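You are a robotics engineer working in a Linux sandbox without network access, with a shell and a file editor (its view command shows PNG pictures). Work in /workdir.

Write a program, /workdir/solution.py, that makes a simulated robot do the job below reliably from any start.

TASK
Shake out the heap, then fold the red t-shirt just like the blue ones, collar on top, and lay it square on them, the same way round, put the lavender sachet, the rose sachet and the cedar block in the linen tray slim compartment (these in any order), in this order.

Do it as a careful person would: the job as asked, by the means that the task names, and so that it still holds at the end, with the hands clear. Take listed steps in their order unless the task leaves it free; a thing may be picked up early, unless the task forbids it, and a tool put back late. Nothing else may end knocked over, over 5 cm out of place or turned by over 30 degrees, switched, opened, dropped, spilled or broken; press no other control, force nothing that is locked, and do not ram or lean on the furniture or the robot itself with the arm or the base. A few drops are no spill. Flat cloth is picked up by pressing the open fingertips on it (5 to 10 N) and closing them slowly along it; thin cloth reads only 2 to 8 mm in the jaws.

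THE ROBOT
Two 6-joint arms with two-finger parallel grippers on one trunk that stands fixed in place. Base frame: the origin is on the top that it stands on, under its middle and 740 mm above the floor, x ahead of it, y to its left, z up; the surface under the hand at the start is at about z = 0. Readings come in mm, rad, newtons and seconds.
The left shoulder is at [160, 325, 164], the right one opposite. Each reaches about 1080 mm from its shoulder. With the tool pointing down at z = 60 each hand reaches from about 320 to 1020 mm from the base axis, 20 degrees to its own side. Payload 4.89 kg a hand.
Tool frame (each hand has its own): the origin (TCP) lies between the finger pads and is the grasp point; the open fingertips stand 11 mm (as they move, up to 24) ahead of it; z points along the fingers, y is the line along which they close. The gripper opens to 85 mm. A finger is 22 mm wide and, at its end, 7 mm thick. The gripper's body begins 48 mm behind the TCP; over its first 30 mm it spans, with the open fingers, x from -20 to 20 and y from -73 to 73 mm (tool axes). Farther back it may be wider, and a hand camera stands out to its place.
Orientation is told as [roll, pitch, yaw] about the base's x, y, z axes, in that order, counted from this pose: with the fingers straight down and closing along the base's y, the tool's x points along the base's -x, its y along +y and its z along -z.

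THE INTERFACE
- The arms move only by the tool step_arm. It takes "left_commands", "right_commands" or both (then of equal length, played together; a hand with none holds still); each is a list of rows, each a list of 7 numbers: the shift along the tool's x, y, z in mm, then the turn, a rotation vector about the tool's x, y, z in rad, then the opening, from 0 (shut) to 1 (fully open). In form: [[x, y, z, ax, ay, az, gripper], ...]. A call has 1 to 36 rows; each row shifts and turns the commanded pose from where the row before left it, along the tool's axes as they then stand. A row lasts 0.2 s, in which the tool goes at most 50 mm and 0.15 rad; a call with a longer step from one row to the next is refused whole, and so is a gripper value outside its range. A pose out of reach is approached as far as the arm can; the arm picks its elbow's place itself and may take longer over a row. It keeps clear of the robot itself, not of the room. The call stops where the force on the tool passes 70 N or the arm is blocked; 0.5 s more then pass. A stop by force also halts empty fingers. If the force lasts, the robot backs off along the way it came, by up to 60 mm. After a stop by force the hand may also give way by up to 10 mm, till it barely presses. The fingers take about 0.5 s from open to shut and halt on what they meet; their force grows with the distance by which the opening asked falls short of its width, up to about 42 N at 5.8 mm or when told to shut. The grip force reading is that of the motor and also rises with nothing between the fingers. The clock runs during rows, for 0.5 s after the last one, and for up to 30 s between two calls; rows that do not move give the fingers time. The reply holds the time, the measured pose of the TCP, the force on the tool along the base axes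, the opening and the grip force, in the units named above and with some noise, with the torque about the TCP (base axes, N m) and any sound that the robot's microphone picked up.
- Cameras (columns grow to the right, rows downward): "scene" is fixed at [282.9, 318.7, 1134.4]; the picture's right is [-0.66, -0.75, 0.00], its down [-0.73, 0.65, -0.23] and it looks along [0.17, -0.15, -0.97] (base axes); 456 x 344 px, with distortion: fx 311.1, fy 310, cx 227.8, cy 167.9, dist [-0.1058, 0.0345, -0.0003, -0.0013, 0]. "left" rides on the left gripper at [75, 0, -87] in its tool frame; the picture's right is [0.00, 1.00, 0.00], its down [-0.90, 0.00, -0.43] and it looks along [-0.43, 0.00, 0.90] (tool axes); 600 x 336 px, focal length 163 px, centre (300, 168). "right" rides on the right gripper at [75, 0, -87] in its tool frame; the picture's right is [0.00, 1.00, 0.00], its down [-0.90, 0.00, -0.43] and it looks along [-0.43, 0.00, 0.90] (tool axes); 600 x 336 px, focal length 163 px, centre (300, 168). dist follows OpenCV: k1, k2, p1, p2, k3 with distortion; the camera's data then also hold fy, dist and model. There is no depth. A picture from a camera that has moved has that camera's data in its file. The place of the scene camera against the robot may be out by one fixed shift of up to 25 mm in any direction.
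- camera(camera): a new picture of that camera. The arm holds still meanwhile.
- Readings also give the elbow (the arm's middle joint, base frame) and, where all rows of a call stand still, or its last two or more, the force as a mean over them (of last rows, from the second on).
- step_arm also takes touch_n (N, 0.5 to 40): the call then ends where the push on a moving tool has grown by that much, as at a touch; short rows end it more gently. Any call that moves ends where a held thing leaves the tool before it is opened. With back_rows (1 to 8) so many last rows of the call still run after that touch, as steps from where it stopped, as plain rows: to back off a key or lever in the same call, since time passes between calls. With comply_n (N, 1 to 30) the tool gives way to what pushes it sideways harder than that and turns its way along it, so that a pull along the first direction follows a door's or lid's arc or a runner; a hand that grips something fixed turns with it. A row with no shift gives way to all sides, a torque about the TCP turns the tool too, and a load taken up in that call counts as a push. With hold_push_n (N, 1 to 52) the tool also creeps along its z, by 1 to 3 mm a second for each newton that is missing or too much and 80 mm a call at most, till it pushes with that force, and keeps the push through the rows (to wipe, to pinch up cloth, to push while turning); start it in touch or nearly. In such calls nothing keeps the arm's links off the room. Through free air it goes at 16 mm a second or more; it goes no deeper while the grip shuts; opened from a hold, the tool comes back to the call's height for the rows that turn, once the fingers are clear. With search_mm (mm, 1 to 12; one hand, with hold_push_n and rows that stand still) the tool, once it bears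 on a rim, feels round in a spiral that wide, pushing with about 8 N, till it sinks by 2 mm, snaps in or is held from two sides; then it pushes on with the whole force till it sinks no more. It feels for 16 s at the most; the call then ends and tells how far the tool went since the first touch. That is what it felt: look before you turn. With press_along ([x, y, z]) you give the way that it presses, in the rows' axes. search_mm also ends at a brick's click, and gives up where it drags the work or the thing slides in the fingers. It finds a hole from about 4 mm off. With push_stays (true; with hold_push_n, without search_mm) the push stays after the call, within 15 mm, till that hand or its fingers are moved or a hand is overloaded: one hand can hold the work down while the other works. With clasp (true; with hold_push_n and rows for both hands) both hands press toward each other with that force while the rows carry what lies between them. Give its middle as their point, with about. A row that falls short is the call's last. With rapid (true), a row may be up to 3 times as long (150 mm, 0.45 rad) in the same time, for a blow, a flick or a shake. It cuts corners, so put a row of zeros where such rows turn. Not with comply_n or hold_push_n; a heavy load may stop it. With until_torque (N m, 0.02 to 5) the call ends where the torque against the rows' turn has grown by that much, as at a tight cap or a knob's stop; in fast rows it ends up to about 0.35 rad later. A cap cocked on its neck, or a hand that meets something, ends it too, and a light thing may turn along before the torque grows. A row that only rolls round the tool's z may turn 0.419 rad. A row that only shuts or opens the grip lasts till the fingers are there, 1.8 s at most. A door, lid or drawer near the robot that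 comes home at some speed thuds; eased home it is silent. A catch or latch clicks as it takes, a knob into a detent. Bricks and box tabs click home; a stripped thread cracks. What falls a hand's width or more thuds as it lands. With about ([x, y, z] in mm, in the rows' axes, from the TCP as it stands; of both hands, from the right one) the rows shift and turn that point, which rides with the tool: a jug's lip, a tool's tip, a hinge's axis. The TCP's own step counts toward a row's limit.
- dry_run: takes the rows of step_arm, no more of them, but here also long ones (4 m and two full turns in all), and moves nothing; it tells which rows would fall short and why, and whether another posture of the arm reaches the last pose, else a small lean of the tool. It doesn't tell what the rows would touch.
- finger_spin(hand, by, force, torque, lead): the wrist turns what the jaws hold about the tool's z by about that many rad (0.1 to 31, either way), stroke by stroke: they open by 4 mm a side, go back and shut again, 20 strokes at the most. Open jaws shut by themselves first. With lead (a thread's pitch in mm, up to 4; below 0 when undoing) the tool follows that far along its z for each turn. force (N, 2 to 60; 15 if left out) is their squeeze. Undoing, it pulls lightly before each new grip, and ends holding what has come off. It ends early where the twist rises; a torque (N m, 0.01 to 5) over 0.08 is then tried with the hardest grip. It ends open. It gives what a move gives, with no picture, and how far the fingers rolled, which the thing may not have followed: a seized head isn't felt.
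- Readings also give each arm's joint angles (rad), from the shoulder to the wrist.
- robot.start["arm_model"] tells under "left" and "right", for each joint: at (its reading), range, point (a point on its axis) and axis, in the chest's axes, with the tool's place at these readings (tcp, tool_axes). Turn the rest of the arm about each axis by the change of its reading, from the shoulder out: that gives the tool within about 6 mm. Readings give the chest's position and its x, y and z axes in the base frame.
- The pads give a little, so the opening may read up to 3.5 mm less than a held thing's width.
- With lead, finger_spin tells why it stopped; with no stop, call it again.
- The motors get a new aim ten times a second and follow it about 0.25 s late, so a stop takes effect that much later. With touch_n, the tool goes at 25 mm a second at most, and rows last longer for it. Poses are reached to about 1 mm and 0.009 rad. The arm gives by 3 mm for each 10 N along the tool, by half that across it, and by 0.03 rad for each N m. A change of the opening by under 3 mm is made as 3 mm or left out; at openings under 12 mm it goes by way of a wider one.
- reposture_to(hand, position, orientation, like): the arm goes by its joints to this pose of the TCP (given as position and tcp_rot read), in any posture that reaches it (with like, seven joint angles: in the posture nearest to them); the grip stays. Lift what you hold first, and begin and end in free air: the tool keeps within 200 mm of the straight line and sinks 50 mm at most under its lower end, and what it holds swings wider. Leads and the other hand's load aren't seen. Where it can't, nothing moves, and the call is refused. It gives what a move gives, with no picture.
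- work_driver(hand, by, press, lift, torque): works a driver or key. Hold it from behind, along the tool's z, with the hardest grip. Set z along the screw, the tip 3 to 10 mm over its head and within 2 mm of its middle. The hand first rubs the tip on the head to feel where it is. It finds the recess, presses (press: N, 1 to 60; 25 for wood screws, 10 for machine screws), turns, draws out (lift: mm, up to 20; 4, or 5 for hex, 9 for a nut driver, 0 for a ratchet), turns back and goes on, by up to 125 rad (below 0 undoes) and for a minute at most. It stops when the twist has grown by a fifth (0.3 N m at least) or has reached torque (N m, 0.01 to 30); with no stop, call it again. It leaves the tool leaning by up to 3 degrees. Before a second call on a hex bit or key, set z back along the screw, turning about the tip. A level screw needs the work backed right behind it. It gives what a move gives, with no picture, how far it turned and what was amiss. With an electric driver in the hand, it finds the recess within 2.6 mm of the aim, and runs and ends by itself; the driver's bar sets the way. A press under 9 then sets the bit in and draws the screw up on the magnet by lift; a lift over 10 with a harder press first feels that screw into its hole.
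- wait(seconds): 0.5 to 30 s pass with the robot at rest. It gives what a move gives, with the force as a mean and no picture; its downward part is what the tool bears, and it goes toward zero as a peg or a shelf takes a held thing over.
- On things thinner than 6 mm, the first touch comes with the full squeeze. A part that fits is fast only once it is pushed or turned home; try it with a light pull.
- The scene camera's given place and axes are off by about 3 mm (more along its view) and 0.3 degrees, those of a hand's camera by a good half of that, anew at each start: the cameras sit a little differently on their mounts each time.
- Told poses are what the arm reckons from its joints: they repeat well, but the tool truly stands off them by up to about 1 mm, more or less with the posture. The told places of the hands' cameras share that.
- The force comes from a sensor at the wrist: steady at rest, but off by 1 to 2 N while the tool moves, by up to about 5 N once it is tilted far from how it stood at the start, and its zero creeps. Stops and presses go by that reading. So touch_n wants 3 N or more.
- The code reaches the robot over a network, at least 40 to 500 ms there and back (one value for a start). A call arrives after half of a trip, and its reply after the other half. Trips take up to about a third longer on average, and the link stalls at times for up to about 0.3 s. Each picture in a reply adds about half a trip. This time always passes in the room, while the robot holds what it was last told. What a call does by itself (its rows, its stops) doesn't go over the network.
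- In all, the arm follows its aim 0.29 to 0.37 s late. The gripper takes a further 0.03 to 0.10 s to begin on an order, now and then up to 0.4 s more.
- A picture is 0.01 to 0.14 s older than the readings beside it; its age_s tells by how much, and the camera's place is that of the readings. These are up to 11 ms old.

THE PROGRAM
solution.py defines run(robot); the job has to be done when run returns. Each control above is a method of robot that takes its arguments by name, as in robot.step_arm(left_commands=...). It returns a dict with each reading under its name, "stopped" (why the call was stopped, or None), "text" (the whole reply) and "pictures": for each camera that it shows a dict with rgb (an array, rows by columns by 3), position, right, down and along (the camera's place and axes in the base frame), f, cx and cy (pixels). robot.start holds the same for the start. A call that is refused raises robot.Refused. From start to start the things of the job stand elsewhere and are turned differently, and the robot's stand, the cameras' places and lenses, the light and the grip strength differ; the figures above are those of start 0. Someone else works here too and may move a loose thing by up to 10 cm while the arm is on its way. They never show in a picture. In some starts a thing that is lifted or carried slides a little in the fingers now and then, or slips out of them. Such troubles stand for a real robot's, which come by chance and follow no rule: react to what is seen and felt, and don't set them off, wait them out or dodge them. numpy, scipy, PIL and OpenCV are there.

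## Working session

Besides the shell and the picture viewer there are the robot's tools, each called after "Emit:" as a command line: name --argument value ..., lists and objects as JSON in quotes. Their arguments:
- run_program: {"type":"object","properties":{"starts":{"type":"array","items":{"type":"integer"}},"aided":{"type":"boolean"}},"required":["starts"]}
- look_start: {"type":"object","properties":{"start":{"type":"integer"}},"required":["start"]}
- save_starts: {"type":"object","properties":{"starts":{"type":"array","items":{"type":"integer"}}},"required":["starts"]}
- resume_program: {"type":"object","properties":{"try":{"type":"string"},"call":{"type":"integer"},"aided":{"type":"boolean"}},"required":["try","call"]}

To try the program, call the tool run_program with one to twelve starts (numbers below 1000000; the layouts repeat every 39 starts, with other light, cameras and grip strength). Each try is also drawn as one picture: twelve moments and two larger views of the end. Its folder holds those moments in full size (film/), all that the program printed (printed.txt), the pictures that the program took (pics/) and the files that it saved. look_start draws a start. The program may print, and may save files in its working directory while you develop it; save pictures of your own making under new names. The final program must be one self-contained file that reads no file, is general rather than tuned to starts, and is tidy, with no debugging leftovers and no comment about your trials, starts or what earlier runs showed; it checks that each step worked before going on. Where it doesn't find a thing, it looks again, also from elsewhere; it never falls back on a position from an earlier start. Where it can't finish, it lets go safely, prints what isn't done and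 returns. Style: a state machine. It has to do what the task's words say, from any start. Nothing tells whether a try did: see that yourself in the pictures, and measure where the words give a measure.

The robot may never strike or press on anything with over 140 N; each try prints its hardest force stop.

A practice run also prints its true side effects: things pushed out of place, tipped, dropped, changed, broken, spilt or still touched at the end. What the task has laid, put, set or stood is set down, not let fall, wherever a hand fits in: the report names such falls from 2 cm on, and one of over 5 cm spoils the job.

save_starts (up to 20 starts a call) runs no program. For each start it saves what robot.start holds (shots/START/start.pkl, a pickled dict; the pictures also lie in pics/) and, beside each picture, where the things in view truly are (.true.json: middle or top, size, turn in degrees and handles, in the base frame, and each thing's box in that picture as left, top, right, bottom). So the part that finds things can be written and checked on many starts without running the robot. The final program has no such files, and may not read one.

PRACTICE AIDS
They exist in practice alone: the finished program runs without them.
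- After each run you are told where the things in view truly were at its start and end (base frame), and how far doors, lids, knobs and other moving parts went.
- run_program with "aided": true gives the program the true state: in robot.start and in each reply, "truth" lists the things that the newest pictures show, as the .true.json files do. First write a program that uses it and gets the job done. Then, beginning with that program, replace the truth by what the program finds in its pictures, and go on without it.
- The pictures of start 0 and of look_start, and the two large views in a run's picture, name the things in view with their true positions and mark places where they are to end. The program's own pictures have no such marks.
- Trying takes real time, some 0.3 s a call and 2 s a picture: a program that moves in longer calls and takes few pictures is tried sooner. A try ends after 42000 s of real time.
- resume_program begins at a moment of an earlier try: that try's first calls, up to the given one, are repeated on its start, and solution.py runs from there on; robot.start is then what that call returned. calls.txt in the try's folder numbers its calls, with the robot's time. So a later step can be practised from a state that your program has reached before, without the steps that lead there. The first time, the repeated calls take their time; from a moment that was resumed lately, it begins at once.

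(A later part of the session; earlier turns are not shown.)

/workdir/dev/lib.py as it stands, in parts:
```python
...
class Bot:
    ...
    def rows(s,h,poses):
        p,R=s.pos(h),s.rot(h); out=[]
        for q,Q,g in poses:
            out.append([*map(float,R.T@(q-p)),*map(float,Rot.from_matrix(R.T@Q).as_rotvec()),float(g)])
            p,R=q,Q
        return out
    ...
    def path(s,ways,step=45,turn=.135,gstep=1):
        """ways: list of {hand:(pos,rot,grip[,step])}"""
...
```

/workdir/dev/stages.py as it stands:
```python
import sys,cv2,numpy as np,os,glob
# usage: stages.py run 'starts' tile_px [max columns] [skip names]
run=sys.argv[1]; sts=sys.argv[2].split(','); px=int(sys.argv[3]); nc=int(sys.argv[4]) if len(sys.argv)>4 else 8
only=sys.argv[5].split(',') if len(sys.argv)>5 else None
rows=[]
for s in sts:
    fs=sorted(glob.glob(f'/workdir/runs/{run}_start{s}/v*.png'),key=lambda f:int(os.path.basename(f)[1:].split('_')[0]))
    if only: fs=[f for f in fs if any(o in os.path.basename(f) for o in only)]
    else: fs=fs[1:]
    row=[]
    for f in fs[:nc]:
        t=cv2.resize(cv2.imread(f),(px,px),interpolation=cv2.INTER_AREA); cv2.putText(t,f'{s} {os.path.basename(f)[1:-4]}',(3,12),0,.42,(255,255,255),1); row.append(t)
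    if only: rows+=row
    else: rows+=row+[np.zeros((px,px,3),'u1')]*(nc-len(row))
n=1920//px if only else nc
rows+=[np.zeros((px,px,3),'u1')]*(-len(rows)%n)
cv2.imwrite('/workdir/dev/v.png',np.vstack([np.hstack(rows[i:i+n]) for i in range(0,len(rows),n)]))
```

Emit:
run_program --starts '[112,113,115,116,117,118,119,120,121,122,123,150]' --aided true

```text
start 112: the program ran to its end; ended at 253 s after 127 calls; force stops 0; side effects: none; picture: runs/015_start112/film.png
truly, at the start (base frame, mm): red t-shirt middle [317.0, -94.0, 32.0], its own corners (two of the hem, then the upper outer ends) [[390.0, -62.0, 1.0], [325.0, -95.0, 1.0], [236.0, -19.0, 1.0], [396.0, -146.0, 1.0]], the middle of its top edge [231.0, -102.0, 5.0], 20% lying open; lavender sachet middle [726.0, 205.0, 10.0], turned 103.0 degrees; linen tray slim compartment top [615.0, 254.0, 6.0], turned 102.0 degrees; rose sachet middle [732.0, 320.0, 10.0], turned -75.0 degrees; cedar block middle [741.0, 430.0, 10.0], turned 10.0 degrees; linen tray middle [479.0, 224.0, 11.0], turned 102.0 degrees; folded blue t-shirt middle [442.0, 211.0, 37.0], turned 104.0 degrees; folded blue t-shirt middle [440.0, 213.0, 16.0], turned 101.0 degrees
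truly, at the end (base frame, mm): red t-shirt middle [446.0, 215.0, 61.0], its own corners (two of the hem, then the upper outer ends) [[366.0, 163.0, 55.0], [348.0, 233.0, 54.0], [413.0, 267.0, 64.0], [457.0, 194.0, 56.0]], the middle of its top edge [335.0, 177.0, 48.0], 28% lying open; lavender sachet middle [631.0, 184.0, 16.0], turned 102.0 degrees; linen tray slim compartment top [615.0, 254.0, 6.0], turned 102.0 degrees; rose sachet middle [603.0, 322.0, 16.0], turned -78.0 degrees; cedar block middle [612.0, 253.0, 16.0], turned -77.0 degrees; folded blue t-shirt middle [442.0, 211.0, 37.0], turned 104.0 degrees; linen tray middle [480.0, 224.0, 11.0], turned 102.0 degrees; folded blue t-shirt middle [440.0, 213.0, 16.0], turned 101.0 degrees

start 113: the program ran to its end; ended at 268 s after 119 calls; force stops 0; side effects: none; picture: runs/015_start113/film.png
truly, at the start (base frame, mm): red t-shirt middle [310.0, -7.0, 32.0], its own corners (two of the hem, then the upper outer ends) [[389.0, -2.0, 1.0], [317.0, -11.0, 1.0], [260.0, 91.0, 1.0], [366.0, -84.0, 1.0]], the middle of its top edge [226.0, 15.0, 5.0], 20% lying open; lavender sachet middle [787.0, 318.0, 10.0], turned -175.0 degrees; linen tray slim compartment top [630.0, 365.0, 6.0], turned 77.0 degrees; rose sachet middle [800.0, 411.0, 10.0], turned 108.0 degrees; cedar block middle [762.0, 527.0, 10.0], turned 104.0 degrees; folded blue t-shirt middle [455.0, 399.0, 37.0], turned 79.0 degrees; folded blue t-shirt middle [459.0, 410.0, 16.0], turned 76.0 degrees; linen tray middle [494.0, 395.0, 11.0], turned 77.0 degrees
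truly, at the end (base frame, mm): red t-shirt middle [465.0, 394.0, 62.0], its own corners (two of the hem, then the upper outer ends) [[366.0, 370.0, 56.0], [382.0, 442.0, 52.0], [439.0, 460.0, 75.0], [445.0, 377.0, 70.0]], the middle of its top edge [355.0, 408.0, 49.0], 27% lying open; lavender sachet middle [615.0, 295.0, 16.0], turned -102.0 degrees; linen tray slim compartment top [630.0, 365.0, 6.0], turned 77.0 degrees; rose sachet middle [645.0, 434.0, 16.0], turned 78.0 degrees; cedar block middle [629.0, 366.0, 16.0], turned 77.0 degrees; folded blue t-shirt middle [455.0, 399.0, 37.0], turned 79.0 degrees; linen tray middle [494.0, 395.0, 11.0], turned 77.0 degrees; folded blue t-shirt middle [459.0, 410.0, 16.0], turned 76.0 degrees

start 115: the program ran to its end; ended at 286 s after 131 calls; force stops 0; side effects: none; picture: runs/015_start115/film.png
truly, at the start (base frame, mm): red t-shirt middle [425.0, 117.0, 32.0], its own corners (two of the hem, then the upper outer ends) [[503.0, 132.0, 1.0], [432.0, 115.0, 1.0], [363.0, 209.0, 1.0], [490.0, 48.0, 1.0]], the middle of its top edge [339.0, 129.0, 5.0], 20% lying open; lavender sachet middle [824.0, 425.0, 10.0], turned 112.0 degrees; linen tray slim compartment top [698.0, 488.0, 6.0], turned 107.0 degrees; rose sachet middle [863.0, 540.0, 10.0], turned 71.0 degrees; cedar block middle [852.0, 628.0, 10.0], turned 0.0 degrees; folded blue t-shirt middle [529.0, 432.0, 37.0], turned 108.0 degrees; folded blue t-shirt middle [526.0, 437.0, 16.0], turned 105.0 degrees; linen tray middle [565.0, 448.0, 11.0], turned 107.0 degrees
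truly, at the end (base frame, mm): red t-shirt middle [523.0, 432.0, 61.0], its own corners (two of the hem, then the upper outer ends) [[430.0, 346.0, 51.0], [401.0, 446.0, 57.0], [492.0, 470.0, 59.0], [524.0, 374.0, 61.0]], the middle of its top edge [430.0, 398.0, 60.0], 26% lying open; lavender sachet middle [718.0, 416.0, 16.0], turned 107.0 degrees; linen tray slim compartment top [698.0, 488.0, 6.0], turned 107.0 degrees; rose sachet middle [677.0, 552.0, 16.0], turned 106.0 degrees; cedar block middle [698.0, 482.0, 16.0], turned -73.0 degrees; folded blue t-shirt middle [529.0, 432.0, 37.0], turned 108.0 degrees; linen tray middle [565.0, 448.0, 11.0], turned 107.0 degrees; folded blue t-shirt middle [527.0, 437.0, 16.0], turned 105.0 degrees

start 116: the program ran to its end; ended at 238 s after 121 calls; force stops 0; side effects: none; picture: runs/015_start116/film.png
truly, at the start (base frame, mm): red t-shirt middle [411.0, 27.0, 32.0], its own corners (two of the hem, then the upper outer ends) [[491.0, 25.0, 1.0], [418.0, 23.0, 1.0], [370.0, 130.0, 1.0], [460.0, -54.0, 1.0]], the middle of its top edge [330.0, 57.0, 5.0], 21% lying open; lavender sachet middle [853.0, 342.0, 10.0], turned -153.0 degrees; linen tray slim compartment top [697.0, 401.0, 6.0], turned 88.0 degrees; rose sachet middle [816.0, 424.0, 10.0], turned 84.0 degrees; cedar block middle [832.0, 521.0, 10.0], turned 106.0 degrees; folded blue t-shirt middle [518.0, 404.0, 37.0], turned 89.0 degrees; folded blue t-shirt middle [520.0, 414.0, 16.0], turned 86.0 degrees; linen tray middle [558.0, 407.0, 11.0], turned 88.0 degrees
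truly, at the end (base frame, mm): red t-shirt middle [530.0, 408.0, 61.0], its own corners (two of the hem, then the upper outer ends) [[435.0, 357.0, 57.0], [437.0, 469.0, 56.0], [503.0, 455.0, 67.0], [526.0, 377.0, 57.0]], the middle of its top edge [421.0, 409.0, 50.0], 27% lying open; lavender sachet middle [692.0, 331.0, 16.0], turned -92.0 degrees; linen tray slim compartment top [697.0, 401.0, 6.0], turned 88.0 degrees; rose sachet middle [698.0, 472.0, 16.0], turned 88.0 degrees; cedar block middle [696.0, 400.0, 16.0], turned 88.0 degrees; linen tray middle [558.0, 407.0, 11.0], turned 88.0 degrees; folded blue t-shirt middle [520.0, 414.0, 16.0], turned 86.0 degrees

start 117: the program ran to its end; ended at 298 s after 142 calls; force stops 0; side effects: none; picture: runs/015_start117/film.png
truly, at the start (base frame, mm): red t-shirt middle [312.0, -18.0, 32.0], its own corners (two of the hem, then the upper outer ends) [[386.0, 9.0, 1.0], [319.0, -19.0, 1.0], [236.0, 63.0, 1.0], [387.0, -76.0, 1.0]], the middle of its top edge [225.0, -20.0, 5.0], 21% lying open; lavender sachet middle [741.0, 318.0, 10.0], turned 99.0 degrees; linen tray slim compartment top [608.0, 394.0, 6.0], turned 105.0 degrees; rose sachet middle [759.0, 418.0, 10.0], turned 63.0 degrees; cedar block middle [755.0, 525.0, 10.0], turned 117.0 degrees; folded blue t-shirt middle [437.0, 342.0, 37.0], turned 106.0 degrees; folded blue t-shirt middle [435.0, 346.0, 16.0], turned 104.0 degrees; linen tray middle [474.0, 358.0, 11.0], turned 105.0 degrees
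truly, at the end (base frame, mm): red t-shirt middle [455.0, 349.0, 62.0], its own corners (two of the hem, then the upper outer ends) [[354.0, 277.0, 60.0], [351.0, 354.0, 58.0], [420.0, 378.0, 58.0], [479.0, 280.0, 56.0]], the middle of its top edge [354.0, 312.0, 60.0], 25% lying open; lavender sachet middle [626.0, 327.0, 16.0], turned 106.0 degrees; linen tray slim compartment top [608.0, 394.0, 6.0], turned 105.0 degrees; rose sachet middle [587.0, 463.0, 16.0], turned 14.0 degrees; cedar block middle [606.0, 395.0, 16.0], turned 106.0 degrees; folded blue t-shirt middle [437.0, 342.0, 37.0], turned 106.0 degrees; linen tray middle [474.0, 358.0, 11.0], turned 105.0 degrees; folded blue t-shirt middle [435.0, 346.0, 16.0], turned 104.0 degrees
Setback (shake out the heap): forced slip.
Setback (put the sachets and the block in the slim compartment): the fingers missed the rose sachet.

start 118: the program ran to its end; ended at 462 s after 215 calls; force stops 0; side effects: none; picture: runs/015_start118/film.png
truly, at the start (base frame, mm): red t-shirt middle [334.0, -100.0, 32.0], its own corners (two of the hem, then the upper outer ends) [[405.0, -65.0, 1.0], [341.0, -100.0, 1.0], [250.0, -28.0, 1.0], [414.0, -150.0, 1.0]], the middle of its top edge [248.0, -111.0, 5.0], 21% lying open; lavender sachet middle [786.0, 246.0, 10.0], turned -98.0 degrees; linen tray slim compartment top [666.0, 309.0, 6.0], turned 88.0 degrees; rose sachet middle [767.0, 324.0, 10.0], turned 76.0 degrees; cedar block middle [762.0, 428.0, 10.0], turned 171.0 degrees; folded blue t-shirt middle [487.0, 310.0, 37.0], turned 89.0 degrees; folded blue t-shirt middle [489.0, 320.0, 16.0], turned 87.0 degrees; linen tray middle [527.0, 314.0, 11.0], turned 88.0 degrees
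truly, at the end (base frame, mm): red t-shirt middle [487.0, 314.0, 61.0], its own corners (two of the hem, then the upper outer ends) [[373.0, 271.0, 54.0], [381.0, 334.0, 67.0], [502.0, 346.0, 65.0], [481.0, 309.0, 60.0]], the middle of its top edge [388.0, 318.0, 72.0], 26% lying open; lavender sachet middle [663.0, 238.0, 16.0], turned -92.0 degrees; linen tray slim compartment top [666.0, 309.0, 6.0], turned 88.0 degrees; rose sachet middle [668.0, 379.0, 16.0], turned -2.0 degrees; cedar block middle [667.0, 308.0, 16.0], turned 88.0 degrees; folded blue t-shirt middle [488.0, 310.0, 37.0], turned 89.0 degrees; linen tray middle [527.0, 314.0, 11.0], turned 88.0 degrees; folded blue t-shirt middle [489.0, 320.0, 16.0], turned 87.0 degrees
Setback (spread the shirt): forced slip.
Setback (spread the shirt): the hem does not lie open.
Setback (fold in the right side): the shirt does not lie flat.
Setback (fold in the right side): the shirt does not lie flat.
Setback (shake out the heap): the pinch did not catch the cloth.

start 119: the program ran to its end; ended at 461 s after 225 calls; force stops 0; side effects: boat tee is still touched; picture: runs/015_start119/film.png
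truly, at the start (base frame, mm): red t-shirt middle [390.0, 36.0, 32.0], its own corners (two of the hem, then the upper outer ends) [[466.0, 58.0, 1.0], [397.0, 34.0, 1.0], [320.0, 122.0, 1.0], [461.0, -27.0, 1.0]], the middle of its top edge [303.0, 40.0, 5.0], 21% lying open; lavender sachet middle [803.0, 284.0, 10.0], turned 63.0 degrees; linen tray slim compartment top [665.0, 359.0, 6.0], turned 98.0 degrees; rose sachet middle [807.0, 367.0, 10.0], turned 91.0 degrees; cedar block middle [814.0, 449.0, 10.0], turned -103.0 degrees; folded blue t-shirt middle [490.0, 329.0, 37.0], turned 99.0 degrees; folded blue t-shirt middle [488.0, 332.0, 16.0], turned 97.0 degrees; linen tray middle [528.0, 340.0, 11.0], turned 98.0 degrees
truly, at the end (base frame, mm): red t-shirt middle [354.0, -149.0, 299.0], its own corners (two of the hem, then the upper outer ends) [[360.0, -275.0, 496.0], [361.0, -21.0, 473.0], [330.0, -66.0, 173.0], [387.0, -272.0, 171.0]], the middle of its top edge [356.0, -129.0, 103.0], 13% lying open; lavender sachet middle [803.0, 284.0, 10.0], turned 63.0 degrees; linen tray slim compartment top [665.0, 359.0, 6.0], turned 98.0 degrees; rose sachet middle [807.0, 367.0, 10.0], turned 91.0 degrees; cedar block middle [814.0, 449.0, 10.0], turned -103.0 degrees
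Setback (lay the shirt on the pile): forced slip.
Setback (lay the shirt on the pile): the shirt is not folded to size.
Setback (fold up the hem): the sides are not folded in.
Setback (fold in the left side): the right side is not folded in.
Setback (fold in the right side): the shirt does not lie flat.
Setback (spread the shirt): the hem does not lie open.
Setback (shake out the heap): the pinch did not catch the cloth.
Setback (spread the shirt): the hem does not lie open.
Setback (spread the shirt): the hem does not lie open.
Setback (fold in the right side): the shirt does not lie flat.
Setback (fold in the right side): the shirt does not lie flat.
Setback (fold in the right side): the shirt does not lie flat.

start 120: the program ran to its end; ended at 277 s after 170 calls; force stops 0; side effects: none; picture: runs/015_start120/film.png
truly, at the start (base frame, mm): red t-shirt middle [282.0, 271.0, 32.0], its own corners (two of the hem, then the upper outer ends) [[353.0, 308.0, 1.0], [290.0, 271.0, 1.0], [197.0, 341.0, 1.0], [364.0, 223.0, 1.0]], the middle of its top edge [196.0, 258.0, 5.0], 21% lying open; lavender sachet middle [730.0, 452.0, 10.0], turned 128.0 degrees; linen tray slim compartment top [601.0, 543.0, 6.0], turned 85.0 degrees; rose sachet middle [720.0, 593.0, 10.0], turned -55.0 degrees; cedar block middle [759.0, 713.0, 10.0], turned -169.0 degrees; folded blue t-shirt middle [423.0, 554.0, 37.0], turned 86.0 degrees; folded blue t-shirt middle [425.0, 566.0, 16.0], turned 83.0 degrees; linen tray middle [463.0, 555.0, 11.0], turned 85.0 degrees
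truly, at the end (base frame, mm): red t-shirt middle [283.0, 266.0, 26.0], its own corners (two of the hem, then the upper outer ends) [[353.0, 307.0, 1.0], [287.0, 274.0, 1.0], [158.0, 339.0, 4.0], [382.0, 129.0, 7.0]], the middle of its top edge [195.0, 254.0, 5.0], 27% lying open; lavender sachet middle [730.0, 452.0, 10.0], turned 128.0 degrees; linen tray slim compartment top [601.0, 543.0, 6.0], turned 85.0 degrees; rose sachet middle [720.0, 593.0, 10.0], turned -55.0 degrees; cedar block middle [759.0, 713.0, 10.0], turned -169.0 degrees; folded blue t-shirt middle [423.0, 554.0, 37.0], turned 86.0 degrees; folded blue t-shirt middle [425.0, 566.0, 16.0], turned 83.0 degrees; linen tray middle [463.0, 555.0, 11.0], turned 85.0 degrees
Setback (shake out the heap): the hands were stopped on their way.
Setback (shake out the heap): the red shirt is not in sight.
Setback (shake out the heap): the hands were stopped on their way.
Setback (shake out the heap): the hands were stopped on their way.
Setback (shake out the heap): the hands were stopped on their way.
Setback (shake out the heap): the hands were stopped on their way.
Setback (shake out the heap): the hands were stopped on their way.
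Setback (shake out the heap): the hands were stopped on their way.
Setback (shake out the heap): the hands were stopped on their way.
Setback (shake out the heap): the hands were stopped on their way.
Not done: shake out the heap.
Not done: turn the shirt face down.
Not done: spread the shirt.
Not done: fold in the right side.
Not done: fold in the left side.
Not done: fold up the hem.
Not done: lay the shirt on the pile.
Not done: square the shirt with the pile.
Not done: put the sachets and the block in the slim compartment.

start 121: the program ran to its end; ended at 470 s after 218 calls; force stops 0; side effects: none; picture: runs/015_start121/film.png
truly, at the start (base frame, mm): red t-shirt middle [299.0, 57.0, 32.0], its own corners (two of the hem, then the upper outer ends) [[378.0, 64.0, 1.0], [306.0, 53.0, 1.0], [246.0, 153.0, 1.0], [357.0, -18.0, 1.0]], the middle of its top edge [215.0, 76.0, 5.0], 21% lying open; lavender sachet middle [831.0, 307.0, 10.0], turned 129.0 degrees; linen tray slim compartment top [717.0, 371.0, 6.0], turned 81.0 degrees; rose sachet middle [837.0, 422.0, 10.0], turned -66.0 degrees; cedar block middle [827.0, 505.0, 10.0], turned -8.0 degrees; folded blue t-shirt middle [540.0, 394.0, 37.0], turned 82.0 degrees; folded blue t-shirt middle [543.0, 408.0, 16.0], turned 79.0 degrees; linen tray middle [580.0, 393.0, 11.0], turned 81.0 degrees
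truly, at the end (base frame, mm): red t-shirt middle [597.0, -169.0, 8.0], its own corners (two of the hem, then the upper outer ends) [[450.0, 13.0, 2.0], [421.0, -204.0, 1.0], [643.0, -234.0, 1.0], [771.0, -11.0, 24.0]], the middle of its top edge [752.0, -263.0, 21.0], 75% lying open; lavender sachet middle [831.0, 307.0, 10.0], turned 129.0 degrees; linen tray slim compartment top [717.0, 371.0, 6.0], turned 81.0 degrees; rose sachet middle [837.0, 422.0, 10.0], turned -66.0 degrees; cedar block middle [827.0, 505.0, 10.0], turned -8.0 degrees
Setback (lay the shirt on the pile): forced slip.
Setback (lay the shirt on the pile): the red shirt is not in sight.
Setback (shake out the heap): the hands did not get above the shirt.
Setback (shake out the heap): the hands did not get above the shirt.
Setback (shake out the heap): the hands did not get above the shirt.
Setback (fold in the right side): the shirt does not lie flat.
Setback (spread the shirt): the hem does not lie open.
Setback (fold in the right side): the shirt does not lie flat.
Setback (spread the shirt): the hem does not lie open.
Setback (spread the shirt): the hem does not lie open.

start 122: the program ran to its end; ended at 460 s after 184 calls; force stops 0; side effects: boat tee is still touched; picture: runs/015_start122/film.png
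truly, at the start (base frame, mm): red t-shirt middle [409.0, 103.0, 32.0], its own corners (two of the hem, then the upper outer ends) [[488.0, 106.0, 1.0], [416.0, 99.0, 1.0], [361.0, 202.0, 1.0], [463.0, 25.0, 1.0]], the middle of its top edge [325.0, 126.0, 5.0], 20% lying open; lavender sachet middle [821.0, 373.0, 10.0], turned 3.0 degrees; linen tray slim compartment top [692.0, 394.0, 6.0], turned 90.0 degrees; rose sachet middle [837.0, 286.0, 10.0], turned 145.0 degrees; cedar block middle [839.0, 506.0, 10.0], turned 69.0 degrees; folded blue t-shirt middle [514.0, 388.0, 37.0], turned 92.0 degrees; folded blue t-shirt middle [515.0, 396.0, 16.0], turned 89.0 degrees; linen tray middle [553.0, 393.0, 11.0], turned 90.0 degrees
truly, at the end (base frame, mm): red t-shirt middle [364.0, -142.0, 270.0], its own corners (two of the hem, then the upper outer ends) [[351.0, -285.0, 483.0], [361.0, -9.0, 482.0], [384.0, -1.0, 126.0], [340.0, -304.0, 153.0]], the middle of its top edge [392.0, -143.0, 70.0], 15% lying open; lavender sachet middle [821.0, 373.0, 10.0], turned 3.0 degrees; linen tray slim compartment top [692.0, 394.0, 6.0], turned 90.0 degrees; rose sachet middle [837.0, 286.0, 10.0], turned 145.0 degrees; cedar block middle [839.0, 506.0, 10.0], turned 69.0 degrees
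Setback (square the shirt with the pile): the fold is not neat.
Setback (shake out the heap): the pinch did not catch the cloth.
Setback (spread the shirt): the hands were stopped on their way.
Setback (spread the shirt): the hem does not lie open.
Setback (spread the shirt): the hem does not lie open.
Setback (fold in the right side): the shirt lies face up.

start 123: the program ran to its end; ended at 247 s after 123 calls; force stops 0; side effects: none; picture: runs/015_start123/film.png
truly, at the start (base frame, mm): red t-shirt middle [415.0, -9.0, 32.0], its own corners (two of the hem, then the upper outer ends) [[493.0, 3.0, 1.0], [422.0, -11.0, 1.0], [357.0, 85.0, 1.0], [477.0, -80.0, 1.0]], the middle of its top edge [329.0, 6.0, 5.0], 20% lying open; lavender sachet middle [871.0, 287.0, 10.0], turned 71.0 degrees; linen tray slim compartment top [774.0, 307.0, 6.0], turned 86.0 degrees; rose sachet middle [873.0, 402.0, 10.0], turned -8.0 degrees; cedar block middle [793.0, 531.0, 10.0], turned -10.0 degrees; folded blue t-shirt middle [596.0, 313.0, 37.0], turned 88.0 degrees; folded blue t-shirt middle [597.0, 324.0, 16.0], turned 85.0 degrees; linen tray middle [635.0, 315.0, 11.0], turned 86.0 degrees
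truly, at the end (base frame, mm): red t-shirt middle [607.0, 307.0, 62.0], its own corners (two of the hem, then the upper outer ends) [[528.0, 268.0, 53.0], [524.0, 347.0, 55.0], [571.0, 359.0, 60.0], [573.0, 245.0, 64.0]], the middle of its top edge [495.0, 318.0, 51.0], 28% lying open; lavender sachet middle [768.0, 233.0, 16.0], turned 86.0 degrees; linen tray slim compartment top [774.0, 307.0, 6.0], turned 86.0 degrees; rose sachet middle [778.0, 375.0, 16.0], turned -4.0 degrees; cedar block middle [770.0, 305.0, 16.0], turned -94.0 degrees; folded blue t-shirt middle [596.0, 313.0, 37.0], turned 88.0 degrees; linen tray middle [635.0, 315.0, 11.0], turned 86.0 degrees; folded blue t-shirt middle [597.0, 324.0, 16.0], turned 85.0 degrees
Setback (put the sachets and the block in the slim compartment): the cedar block is not where it was.

start 150: the program ran to its end; ended at 444 s after 190 calls; force stops 0; side effects: boat tee is still touched; picture: runs/015_start150/film.png
truly, at the start (base frame, mm): red t-shirt middle [392.0, 64.0, 32.0], its own corners (two of the hem, then the upper outer ends) [[470.0, 76.0, 1.0], [399.0, 61.0, 1.0], [333.0, 157.0, 1.0], [454.0, -7.0, 1.0]], the middle of its top edge [306.0, 78.0, 5.0], 21% lying open; lavender sachet middle [884.0, 316.0, 10.0], turned 136.0 degrees; linen tray slim compartment top [765.0, 432.0, 6.0], turned 81.0 degrees; rose sachet middle [877.0, 442.0, 10.0], turned -176.0 degrees; cedar block middle [921.0, 582.0, 10.0], turned -53.0 degrees; folded blue t-shirt middle [588.0, 455.0, 37.0], turned 82.0 degrees; folded blue t-shirt middle [591.0, 470.0, 16.0], turned 79.0 degrees; linen tray middle [628.0, 454.0, 11.0], turned 81.0 degrees
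truly, at the end (base frame, mm): red t-shirt middle [628.0, -122.0, 5.0], its own corners (two of the hem, then the upper outer ends) [[486.0, -315.0, 3.0], [398.0, -34.0, 11.0], [666.0, 55.0, 1.0], [802.0, -314.0, 13.0]], the middle of its top edge [794.0, -69.0, 4.0], 85% lying open; lavender sachet middle [884.0, 316.0, 10.0], turned 136.0 degrees; linen tray slim compartment top [765.0, 432.0, 6.0], turned 81.0 degrees; rose sachet middle [877.0, 442.0, 10.0], turned -176.0 degrees; cedar block middle [921.0, 582.0, 10.0], turned -53.0 degrees
Setback (lay the shirt on the pile): the shirt is not folded to size.
Setback (fold up the hem): the sides are not folded in.
Setback (fold in the left side): the right side is not folded in.
Setback (fold in the right side): the shirt does not lie flat.
Setback (spread the shirt): the hem does not lie open.
Setback (fold in the right side): the shirt does not lie flat.
Setback (spread the shirt): the hem does not lie open.
Setback (fold in the right side): the shirt does not lie flat.
Setback (fold in the right side): the shirt does not lie flat.
```

```bash
cd /workdir; grep -v '^       ' runs/015_start120/log.txt | head -60 | cut -c1-260
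```

```text
{'lean': 0.15, 'redo': 1}
== survey
  t2.6 R7 n8  l[479,299,439] F[0,0,0] w85.3 g0.1 r[410,-100,439] F[0,-1,0] w85.3 g0.1  
   pic 1 left 
   pic 2 right 
== shake_out
  t6.6 R20 n12  l[341,380,320] F[0,0,0] w85.3 g0.0 r[340,160,320] F[0,0,0] w85.3 g0.1  
   pic 3 left 
   pic 4 right 
  t11.4 R39 n16  l[189,348,100] F[0,0,0] w29.6 g0.1 r[381,214,100] F[0,1,2] w30.4 g0.0  
   pic 5 left 
   differs 0.11 seen 1.00
   pic 6 right 
   differs 0.04 seen 1.00
  t13.5 R72 n3  l[189,346,9] F[0,1,1] w29.6 g1.0 r[381,215,10] F[-1,0,2] w30.4 g0.1  
  t17.2 R349 n7 hold_push_n l[189,347,8] F[0,0,7] w2.9 g28.8 r[378,217,5] F[2,-1,6] w1.6 g28.2  
  t18.6 R480 n17  l[188,347,65] F[1,0,-1] w2.9 g28.9 r[378,217,67] F[0,0,1] w1.6 g29.2  left hand out of reach, approached as far as the arm can: row 2 (row 2: the arm would meet the robot's body; short by 6.0 mm and 0
!! setback the hands were stopped on their way
  t20.6 R585 n2 touch_n l[188,347,59] F[0,1,0] w2.9 g29.2 r[377,217,37] F[0,0,1] w1.6 g28.5  left hand out of reach, approached as far as the arm can: row 1 (row 1: the arm would meet the robot's body; short by 23.0 mm and 
  t21.9 R657 n1  l[189,347,60] F[0,1,0] w38.0 g0.1 r[378,217,39] F[0,0,1] w38.5 g0.1  
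  t23.0 R710 n3  l[188,347,63] F[0,1,0] w38.0 g0.1 r[378,217,70] F[0,0,1] w38.5 g0.2  left hand out of reach, approached as far as the arm can: row 1 (row 1: the arm would meet the robot's body; short by 20.0 mm and 
== shake_out
  t27.0 R728 n16  l[571,-30,320] F[0,0,-1] w85.3 g0.1 r[570,-249,321] F[1,-1,0] w85.3 g0.1  
   pic 7 left 
   pic 8 right 
  t28.8 R738 n1  l[569,-29,361] F[-1,0,-1] w85.3 g0.2 r[570,-250,360] F[0,0,0] w85.3 g0.0  
   pic 9 left 
   pic 10 right 
  t30.6 R748 n1  l[570,-30,400] F[0,0,0] w85.3 g0.1 r[570,-250,401] F[0,-1,0] w85.3 g0.0  
   pic 11 left 
   pic 12 right 
!! setback the red shirt is not in sight
  t32.4 R757 n1  l[570,-30,399] F[0,0,-1] w85.3 g0.1 r[570,-250,400] F[0,-1,0] w85.3 g0.0  
  t33.4 R761 n1  l[570,-30,399] F[0,0,0] w85.3 g0.1 r[570,-250,400] F[0,-1,0] w85.3 g0.0  
== survey
  t36.7 R774 n12  l[479,300,437] F[0,-1,0] w85.3 g0.0 r[410,-100,440] F[0,-1,0] w85.3 g0.0  
   pic 13 left 
   pic 14 right 
== shake_out
  t40.7 R793 n12  l[341,377,320] F[0,0,0] w85.3 g0.0 r[340,157,320] F[0,0,0] w85.3 g0.0  
   pic 15 left 
   pic 16 right 
  t45.7 R816 n17  l[173,355,100] F[1,1,0] w30.4 g0.1 r[396,191,100] F[0,0,3] w30.4 g0.0  
   pic 17 left 
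   differs 0.05 seen 1.00
   pic 18 right 
   differs 0.02 seen 1.00
  t47.8 R855 n3  l[174,355,9] F[0,0,0] w30.4 g0.0 r[397,192,9] F[0,1,3] w30.4 g0.1  
  t51.5 R1108 n7 hold_push_n l[172,356,8] F[0,-1,7] w2.9 g26.3 r[394,194,5] F[0,-3,7] w2.3 g29.1  
  t52.8 R1199 n18  l[171,356,40] F[0,0,-1] w2.9 g26.5 r[393,193,55] F[0,0,1] w2.3 g28.6  left hand out of reach, approached as far as the arm can: row 2 (row 2: the arm would meet the robot's body; short by 17.0 mm and 
!! setback the hands were stopped on their way
  t55.0 R1328 n1 touch_n l[171,356,39] F[0,0,0] w2.9 g26.4 r[393,194,20] F[0,0,2] w2.3 g29.0  left hand out of reach, approached as far as the arm can: row 1 (row 1: the arm would meet the robot's body; short by 33.0 mm and 
  t56.5 R1399 n1  l[172,356,41] F[0,0,0] w37.7 g0.0 r[394,194,21] F[0,0,2] w38.5 g0.0  
  t58.0 R1420 n3  l[171,356,73] F[0,0,-1] w37.7 g0.0 r[394,193,94] F[0,0,1] w38.5 g0.0  left hand out of reach, approached as far as the arm can: row 2 (row 2: the arm would meet the robot's body; short by 27.0 mm and 
== shake_out
  t64.0 R1441 n26  l[570,-30,319] F[0,0,-1] w85.3 g0.0 r[569,-249,320] F[1,-1,0] w85.3 g0.0  
   pic 19 left 
   pic 20 right 
  t65.8 R1450 n1  l[570,-31,360] F[0,-1,-1] w85.3 g0.1 r[570,-250,359] F[1,0,0] w85.3 g0.1  
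   pic 21 left 
```

```bash
cd /workdir; python3 dev/stages.py 015 150,119,122,121 192 10; python3 dev/q1.py 015; grep -H "collar offset\|overhang" runs/015_*/log.txt
```

```text
112 pile [442. 211.] 14 neck/hem v: pinch,lift,carry,lay,rel -8/4 -7/0 -5/5 -7/5 -7/7 | final neck uv -112 -7 hem w 72 [('7.5', '15.2'), ('8.1', '20.0')]
113 pile [455. 399.] -11 neck/hem v: pinch,lift,carry,lay,rel 3/-3 -6/-6 -9/-7 -5/-4 -7/-5 | final neck uv -100 -10 hem w 74 [('7.2', '32.3'), ('8.5', '16.6')]
115 pile [529. 432.] 18 neck/hem v: pinch,lift,carry,lay,rel 0/3 -7/4 -4/8 -21/0 -19/3 | final neck uv -94 -20 hem w 107 [('7.6', '18.4'), ('7.1', '32.6')]
116 pile [518. 404.] -1 neck/hem v: pinch,lift,carry,lay,rel 0/0 6/10 8/12 3/8 5/9 | final neck uv -97 3 hem w 112 [('8.5', '14.6'), ('8.5', '16.2')]
117 pile [437. 342.] 16 neck/hem v: pinch,lift,carry,lay,rel -5/3 0/0 0/0 -6/-2 -7/-3 | final neck uv -88 -6 hem w 75 [('8.8', '13.5'), ('8.4', '18.5')]
118 pile [487. 310.] -1 neck/hem v: pinch,lift,carry,lay,rel 14/10 18/1 19/3 19/0 19/0 | final neck uv -70 20 hem w 93 [('8.1', '21.9'), ('7.2', '22.7')]
122 pile [514. 388.] 2 neck/hem v: pinch,lift,carry,lay,rel 10/6 5/-7 7/-6 6/-7 4/-7 | final neck uv -89 1 hem w 82 [('8.1', '16.5'), ('7.5', '32.0')]
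123 pile [596. 313.] -2 neck/hem v: pinch,lift,carry,lay,rel -1/-11 0/-8 0/-8 3/-5 3/-5 | final neck uv -101 1 hem w 79 [('7.7', '20.1'), ('7.7', '21.7')]
runs/015_start112/log.txt:   overhang [2,-2,6,4] size 226 192 pile 213 179 turn -0.1
runs/015_start112/log.txt:   collar offset -8
runs/015_start113/log.txt:   overhang [-3,-1,11,-7] size 227 188 pile 220 185 turn 1.4
runs/015_start113/log.txt:   collar offset -8
runs/015_start115/log.txt:   overhang [-11,3,15,1] size 221 196 pile 220 185 turn 2.6
runs/015_start115/log.txt:   overhang [3,-19,7,3] size 217 200 pile 220 185 turn 1.1
runs/015_start115/log.txt:   collar offset -2
runs/015_start116/log.txt:   overhang [-10,2,-1,3] size 221 188 pile 218 183 turn -1.2
runs/015_start116/log.txt:   collar offset 2
runs/015_start117/log.txt:   overhang [-16,4,-2,-2] size 219 182 pile 218 186 turn 0.6
runs/015_start117/log.txt:   collar offset -2
runs/015_start118/log.txt:   overhang [-27,19,-3,-1] size 217 182 pile 216 184 turn -1.7
runs/015_start118/log.txt:   overhang [1,-17,7,-3] size 221 189 pile 216 184 turn 5.0
runs/015_start118/log.txt:   collar offset 1
runs/015_start122/log.txt:   overhang [-8,4,7,-3] size 227 192 pile 218 184 turn -0.7
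runs/015_start122/log.txt:   collar offset 1
runs/015_start123/log.txt:   overhang [-4,2,5,-5] size 229 192 pile 218 187 turn -1.0
runs/015_start123/log.txt:   collar offset 1
```

View /workdir/dev/v.png

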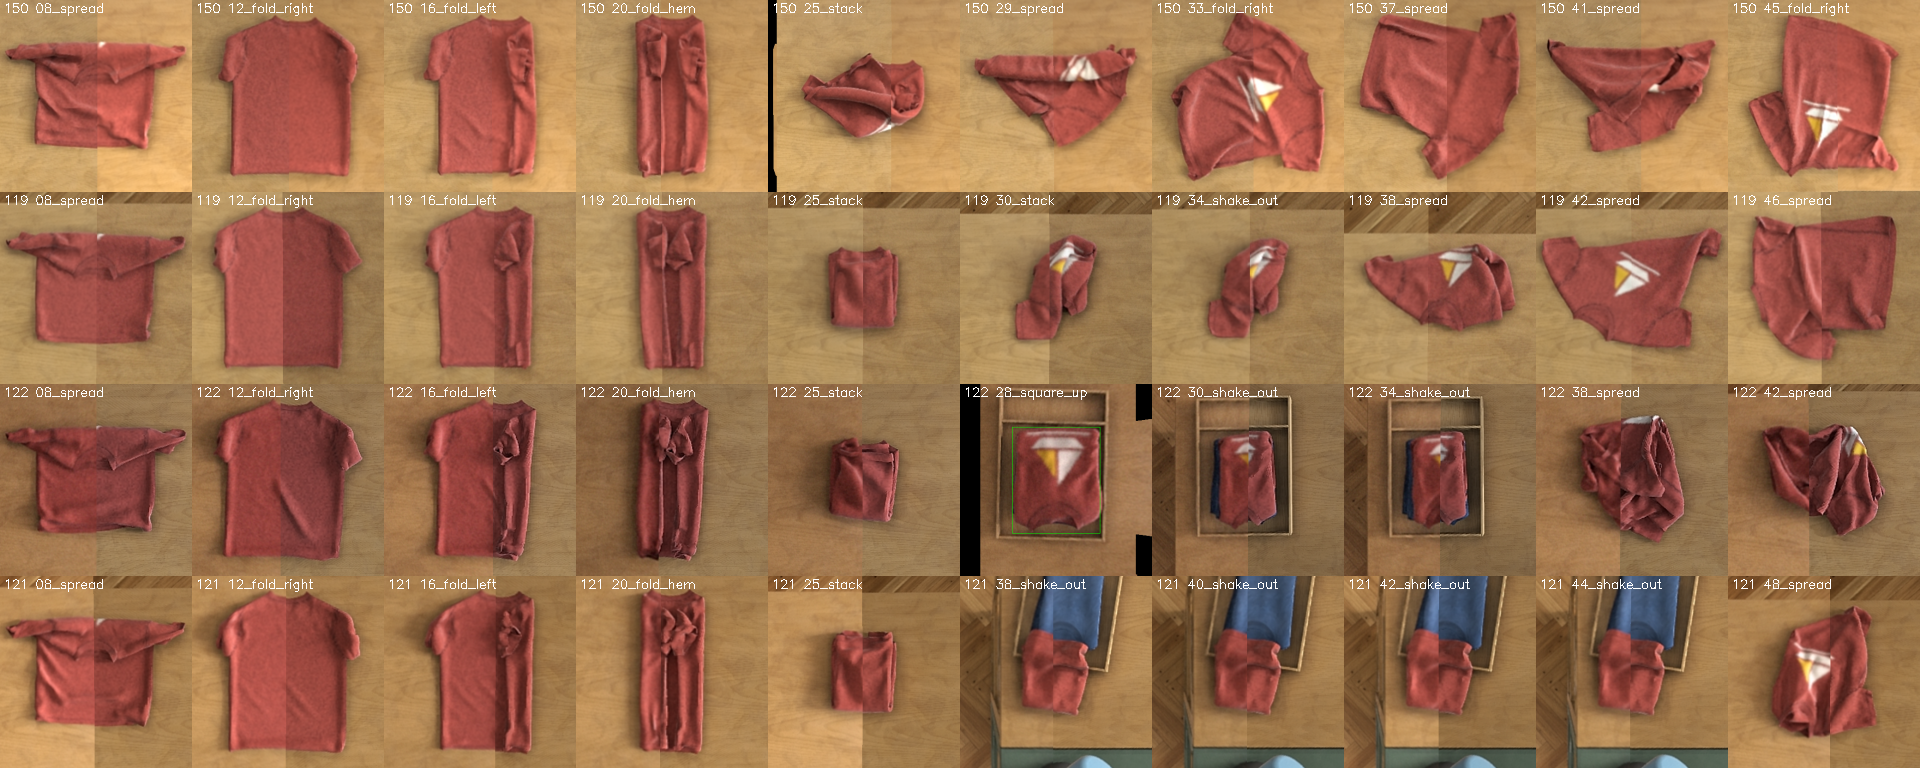

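```bash
cd /workdir; grep "out of reach" runs/015_start120/log.txt | head -3; sed -n 1,12p runs/015_start120/calls.txt | cut -c1-300; grep -rn "meet the robot" runs/*/log.txt | grep -v 015_start120 | cut -c1-250 | head -20
```

```text
  t18.6 R480 n17  l[188,347,65] F[1,0,-1] w2.9 g28.9 r[378,217,67] F[0,0,1] w1.6 g29.2  left hand out of reach, approached as far as the arm can: row 2 (row 2: the arm would meet the robot's body; short by 6.0 mm and 0
  t20.6 R585 n2 touch_n l[188,347,59] F[0,1,0] w2.9 g29.2 r[377,217,37] F[0,0,1] w1.6 g28.5  left hand out of reach, approached as far as the arm can: row 1 (row 1: the arm would meet the robot's body; short by 23.0 mm and 
  t23.0 R710 n3  l[188,347,63] F[0,1,0] w38.0 g0.1 r[378,217,70] F[0,0,1] w38.5 g0.2  left hand out of reach, approached as far as the arm can: row 1 (row 1: the arm would meet the robot's body; short by 20.0 mm and 
1 2.6 s step_arm
2 2.8 s camera
3 3.1 s camera
4 6.6 s step_arm
5 6.8 s camera
6 7.1 s camera
7 11.4 s step_arm
8 11.7 s camera
9 11.9 s camera
10 13.5 s step_arm
11 17.2 s step_arm
12 18.6 s step_arm
runs/007_start1/log.txt:24:529 432 0.8 -105 199 left: row 2 (row 2: the arm would meet the robot's body; short by 54.0 mm and 0.157 rad; another posture of the arm reaches the last pose)
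runs/007_start1/log.txt:28:373 251 0.5 -105 382 left: row 2 (row 2: the arm would meet the robot's body; short by 70.0 mm and 0.105 rad; no clear posture reaches the last pose from here; it does wit
runs/007_start1/log.txt:30:373 251 0.8 -105 423 left: row 2 (row 2: the arm would meet the robot's body; short by 109.0 mm and 0.262 rad; no clear posture reaches the last pose from here; it does wi
runs/007_start2/log.txt:7:-120 290 2 2 340 40 0.7 514 747 right: row 2 (row 2: the arm would meet the robot's body; short by 78.0 mm and 0.192 rad; another posture of the arm reaches the last pose)
runs/007_start2/log.txt:14:-120 290 -2 2 340 40 0.7 514 747 right: row 2 (row 2: the arm would meet the robot's body; short by 78.0 mm and 0.192 rad; another posture of the arm reaches the last pose)
runs/007_start2/log.txt:21:-120 290 -2 -2 340 40 0.7 514 747 right: row 2 (row 2: the arm would meet the robot's body; short by 78.0 mm and 0.192 rad; another posture of the arm reaches the last pose)
runs/007_start2/log.txt:28:-120 140 2 2 340 40 0.7 441 674 right: row 2 (row 2: the arm would meet the robot's body; short by 40.0 mm and 0.087 rad; no clear posture reaches the last pose from here; it does wi
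runs/007_start2/log.txt:35:-120 140 -2 2 340 40 0.7 441 674 right: row 2 (row 2: the arm would meet the robot's body; short by 40.0 mm and 0.087 rad; no clear posture reaches the last pose from here; it does wi
runs/007_start2/log.txt:42:-120 140 -2 -2 340 40 0.7 441 674 right: row 2 (row 2: the arm would meet the robot's body; short by 40.0 mm and 0.087 rad; no clear posture reaches the last pose from here; it does wi
runs/007_start2/log.txt:43:-240 290 2 2 300 26 0 353 671 right: row 2 (row 2: the arm would meet the robot's body; short by 9.0 mm and 0.0 rad; no clear posture reaches the last pose from here; it does with 
runs/007_start2/log.txt:49:-240 290 2 2 340 40 0.7 397 712 right: row 2 (row 2: the arm would meet the robot's body; short by 96.0 mm and 0.244 rad; no clear posture reaches the last pose from here; it does wi
runs/007_start2/log.txt:50:-240 290 -2 2 300 26 0 353 671 right: row 2 (row 2: the arm would meet the robot's body; short by 9.0 mm and 0.0 rad; no clear posture reaches the last pose from here; it does with 
runs/007_start2/log.txt:56:-240 290 -2 2 340 40 0.7 397 712 right: row 2 (row 2: the arm would meet the robot's body; short by 96.0 mm and 0.244 rad; no clear posture reaches the last pose from here; it does wi
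runs/007_start2/log.txt:57:-240 290 -2 -2 300 26 0 353 671 right: row 2 (row 2: the arm would meet the robot's body; short by 9.0 mm and 0.0 rad; no clear posture reaches the last pose from here; it does with 
runs/007_start2/log.txt:63:-240 290 -2 -2 340 40 0.7 397 712 right: row 2 (row 2: the arm would meet the robot's body; short by 96.0 mm and 0.244 rad; no clear posture reaches the last pose from here; it does wi
runs/007_start2/log.txt:70:-240 140 2 2 340 40 0.7 323 796 right: row 2 (row 2: the arm would meet the robot's body; short by 101.0 mm and 0.227 rad; no clear posture reaches the last pose from here; it does w
runs/007_start2/log.txt:77:-240 140 -2 2 340 40 0.7 323 796 right: row 2 (row 2: the arm would meet the robot's body; short by 101.0 mm and 0.227 rad; no clear posture reaches the last pose from here; it does w
runs/007_start2/log.txt:84:-240 140 -2 -2 340 40 0.7 323 796 right: row 2 (row 2: the arm would meet the robot's body; short by 101.0 mm and 0.227 rad; no clear posture reaches the last pose from here; it does w
runs/008_start3/log.txt:8:above t=8.4 R33 l[220,349,161] F[0,1,0] w35.6 g0.1 r[360,213,154] F[0,0,0] w35.3 g0.0 left hand out of reach, approached as far as the arm can: row 16 (row 16: the arm would meet the robot's body; short by 7.0 mm and 0.087 r
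runs/009_start3/log.txt:2:heap 0 0 left: row 2, 3 (row 2: the arm would meet the robot's body; short by 18.0 mm and 0.0 rad; no clear posture reaches the last pose from here; it does with the tool turned by [-0.087, 0.524, 0.0] rad about the base axe
```

```bash
cd /workdir; sed -n '/== fold_hem/,/== shake_out/p' runs/015_start150/log.txt | head -40 | cut -c1-250; grep -n "def lift_and_shake" -A16 dev/src_r3/d_job.py; grep -n "def lift_and_shake" -A16 dev/src_r4/d_job.py | grep carry
```

```text
== fold_hem
  t118.8 R3870 n16  l[534,-9,341] F[-1,0,-1] w85.0 g0.1 r[534,-230,340] F[0,0,0] w84.6 g0.1  
       oc[[346,-189,38],[336,-115,20],[671,-91,19],[653,-220,16]] n[751,-152,2] 0.53 z38.0
   pic 19 left 
   pic 20 right 
   folded_strip ang 1.2 o[333,-160] tips[[427,53],[422,-57]] sides[[-80,98],[-83,99],[-90,100],[-92,98],[-90,96],[-89,97],[-86,98]] len 436
   stray 1 4 [95,102]
   stray -1 3 [194,-91]
  t121.3 R3880 n7  l[339,-89,105] F[0,0,0] w34.3 g0.1 r[346,-217,106] F[0,0,0] w33.9 g0.1  
       oc[[346,-189,38],[336,-115,20],[671,-91,19],[653,-220,16]] n[751,-152,2] 0.53 z38.0
   pic 21 left 
   differs 0.02 seen 1.00
   pic 22 right 
   differs 0.04 seen 1.00
  t122.8 R3893 n3  l[339,-89,13] F[0,0,-1] w34.3 g0.0 r[346,-217,14] F[0,0,0] w33.9 g0.1  
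       oc[[354,-192,38],[336,-115,20],[671,-91,19],[653,-220,16]] n[751,-152,2] 0.53 z38.0
  t127.5 R4150 n7 hold_push_n l[340,-90,5] F[1,1,7] w3.1 g14.4 r[347,-217,5] F[0,1,7] w5.5 g13.4  
       oc[[361,-196,14],[337,-114,26],[661,-90,18],[643,-218,16]] n[742,-150,2] 0.52 z34.0
  t131.2 R4316 n15  l[716,-82,23] F[0,0,0] w3.1 g14.1 r[713,-212,26] F[0,0,0] w5.1 g12.3  
       oc[[724,-195,38],[719,-108,42],[661,-89,13],[644,-217,8]] n[742,-150,2] 0.26 z52.0
  t133.3 R4388 n6  l[761,-82,104] F[0,0,-1] w37.8 g0.0 r[758,-212,107] F[0,0,-1] w37.8 g0.1  
       oc[[753,-189,2],[759,-79,41],[662,-89,15],[643,-217,9]] n[742,-150,2] 0.26 z113.0
== stack
  t136.7 R4458 n13  l[583,416,289] F[0,-1,0] w85.0 g0.1 r[501,-250,290] F[1,0,0] w85.0 g0.1  
       oc[[766,-86,19],[700,75,2],[662,-77,12],[645,-208,11]] n[743,-149,2] 0.33 z71.0
   pic 23 left 
  t140.7 R4468 n11  l[621,-37,239] F[0,0,-1] w85.0 g0.1 r[620,-259,240] F[0,0,0] w85.0 g0.1  
       oc[[766,-86,19],[700,75,2],[662,-77,12],[645,-208,11]] n[743,-149,2] 0.33 z71.0
   pic 24 left 
   pic 25 right 
   folded_packet None
!! setback the shirt is not folded to size
  t142.8 R4474 n1  l[621,-39,240] F[0,0,-1] w85.0 g0.0 r[620,-259,240] F[0,0,0] w85.0 g0.0  
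       oc[[766,-86,19],[700,75,2],[662,-77,12],[645,-208,11]] n[743,-149,2] 0.33 z71.0
  t143.7 R4477 n1  l[622,-36,239] F[0,-1,-1] w85.0 g0.0 r[620,-259,240] F[0,0,0] w85.0 g0.2  
       oc[[766,-86,19],[700,75,2],[662,-77,12],[645,-208,11]] n[743,-149,2] 0.33 z71.0
== fold_hem
   folded_strip None
!! setback the sides are not folded in
  t144.7 R4479 n1  l[622,-37,239] F[0,-1,-1] w85.0 g0.1 r[620,-259,240] F[0,0,0] w85.0 g0.1  
155-        self.carry(self.arms.displaced([0, 0, 130], 0), *self.arms.abreast(self.lane, HANG))
160-        self.carry(*self.arms.abreast(self.lane, SHAKE, span), step=145, rapid=True)
```

```bash
cd /workdir; cat > dev/seq.py <<'EOF'
import sys,cv2,numpy as np,os,glob
# seq.py run start:first[,start:first] px ncols
run=sys.argv[1]; px=int(sys.argv[3]); nc=int(sys.argv[4]); rows=[]
for a in sys.argv[2].split(','):
    s,first=a.split(':'); key=lambda f:int(os.path.basename(f)[1:].split('_')[0])
    fs=[f for f in sorted(glob.glob(f'/workdir/runs/{run}_start{s}/v*.png'),key=key) if key(f)>=int(first)][:nc]
    for f in fs:
        t=cv2.resize(cv2.imread(f),(px,px),interpolation=cv2.INTER_AREA); cv2.putText(t,f'{s} {os.path.basename(f)[1:-4]}',(3,12),0,.42,(255,255,255),1); rows.append(t)
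    rows+=[np.zeros((px,px,3),'u1')]*(nc-len(fs))
cv2.imwrite('/workdir/dev/v.png',np.vstack([np.hstack(rows[i:i+nc]) for i in range(0,len(rows),nc)]))
EOF
python3 dev/seq.py 015 150:25,119:34,122:38,121:48,118:8,117:4 192 10
```

```text
(no output)
```

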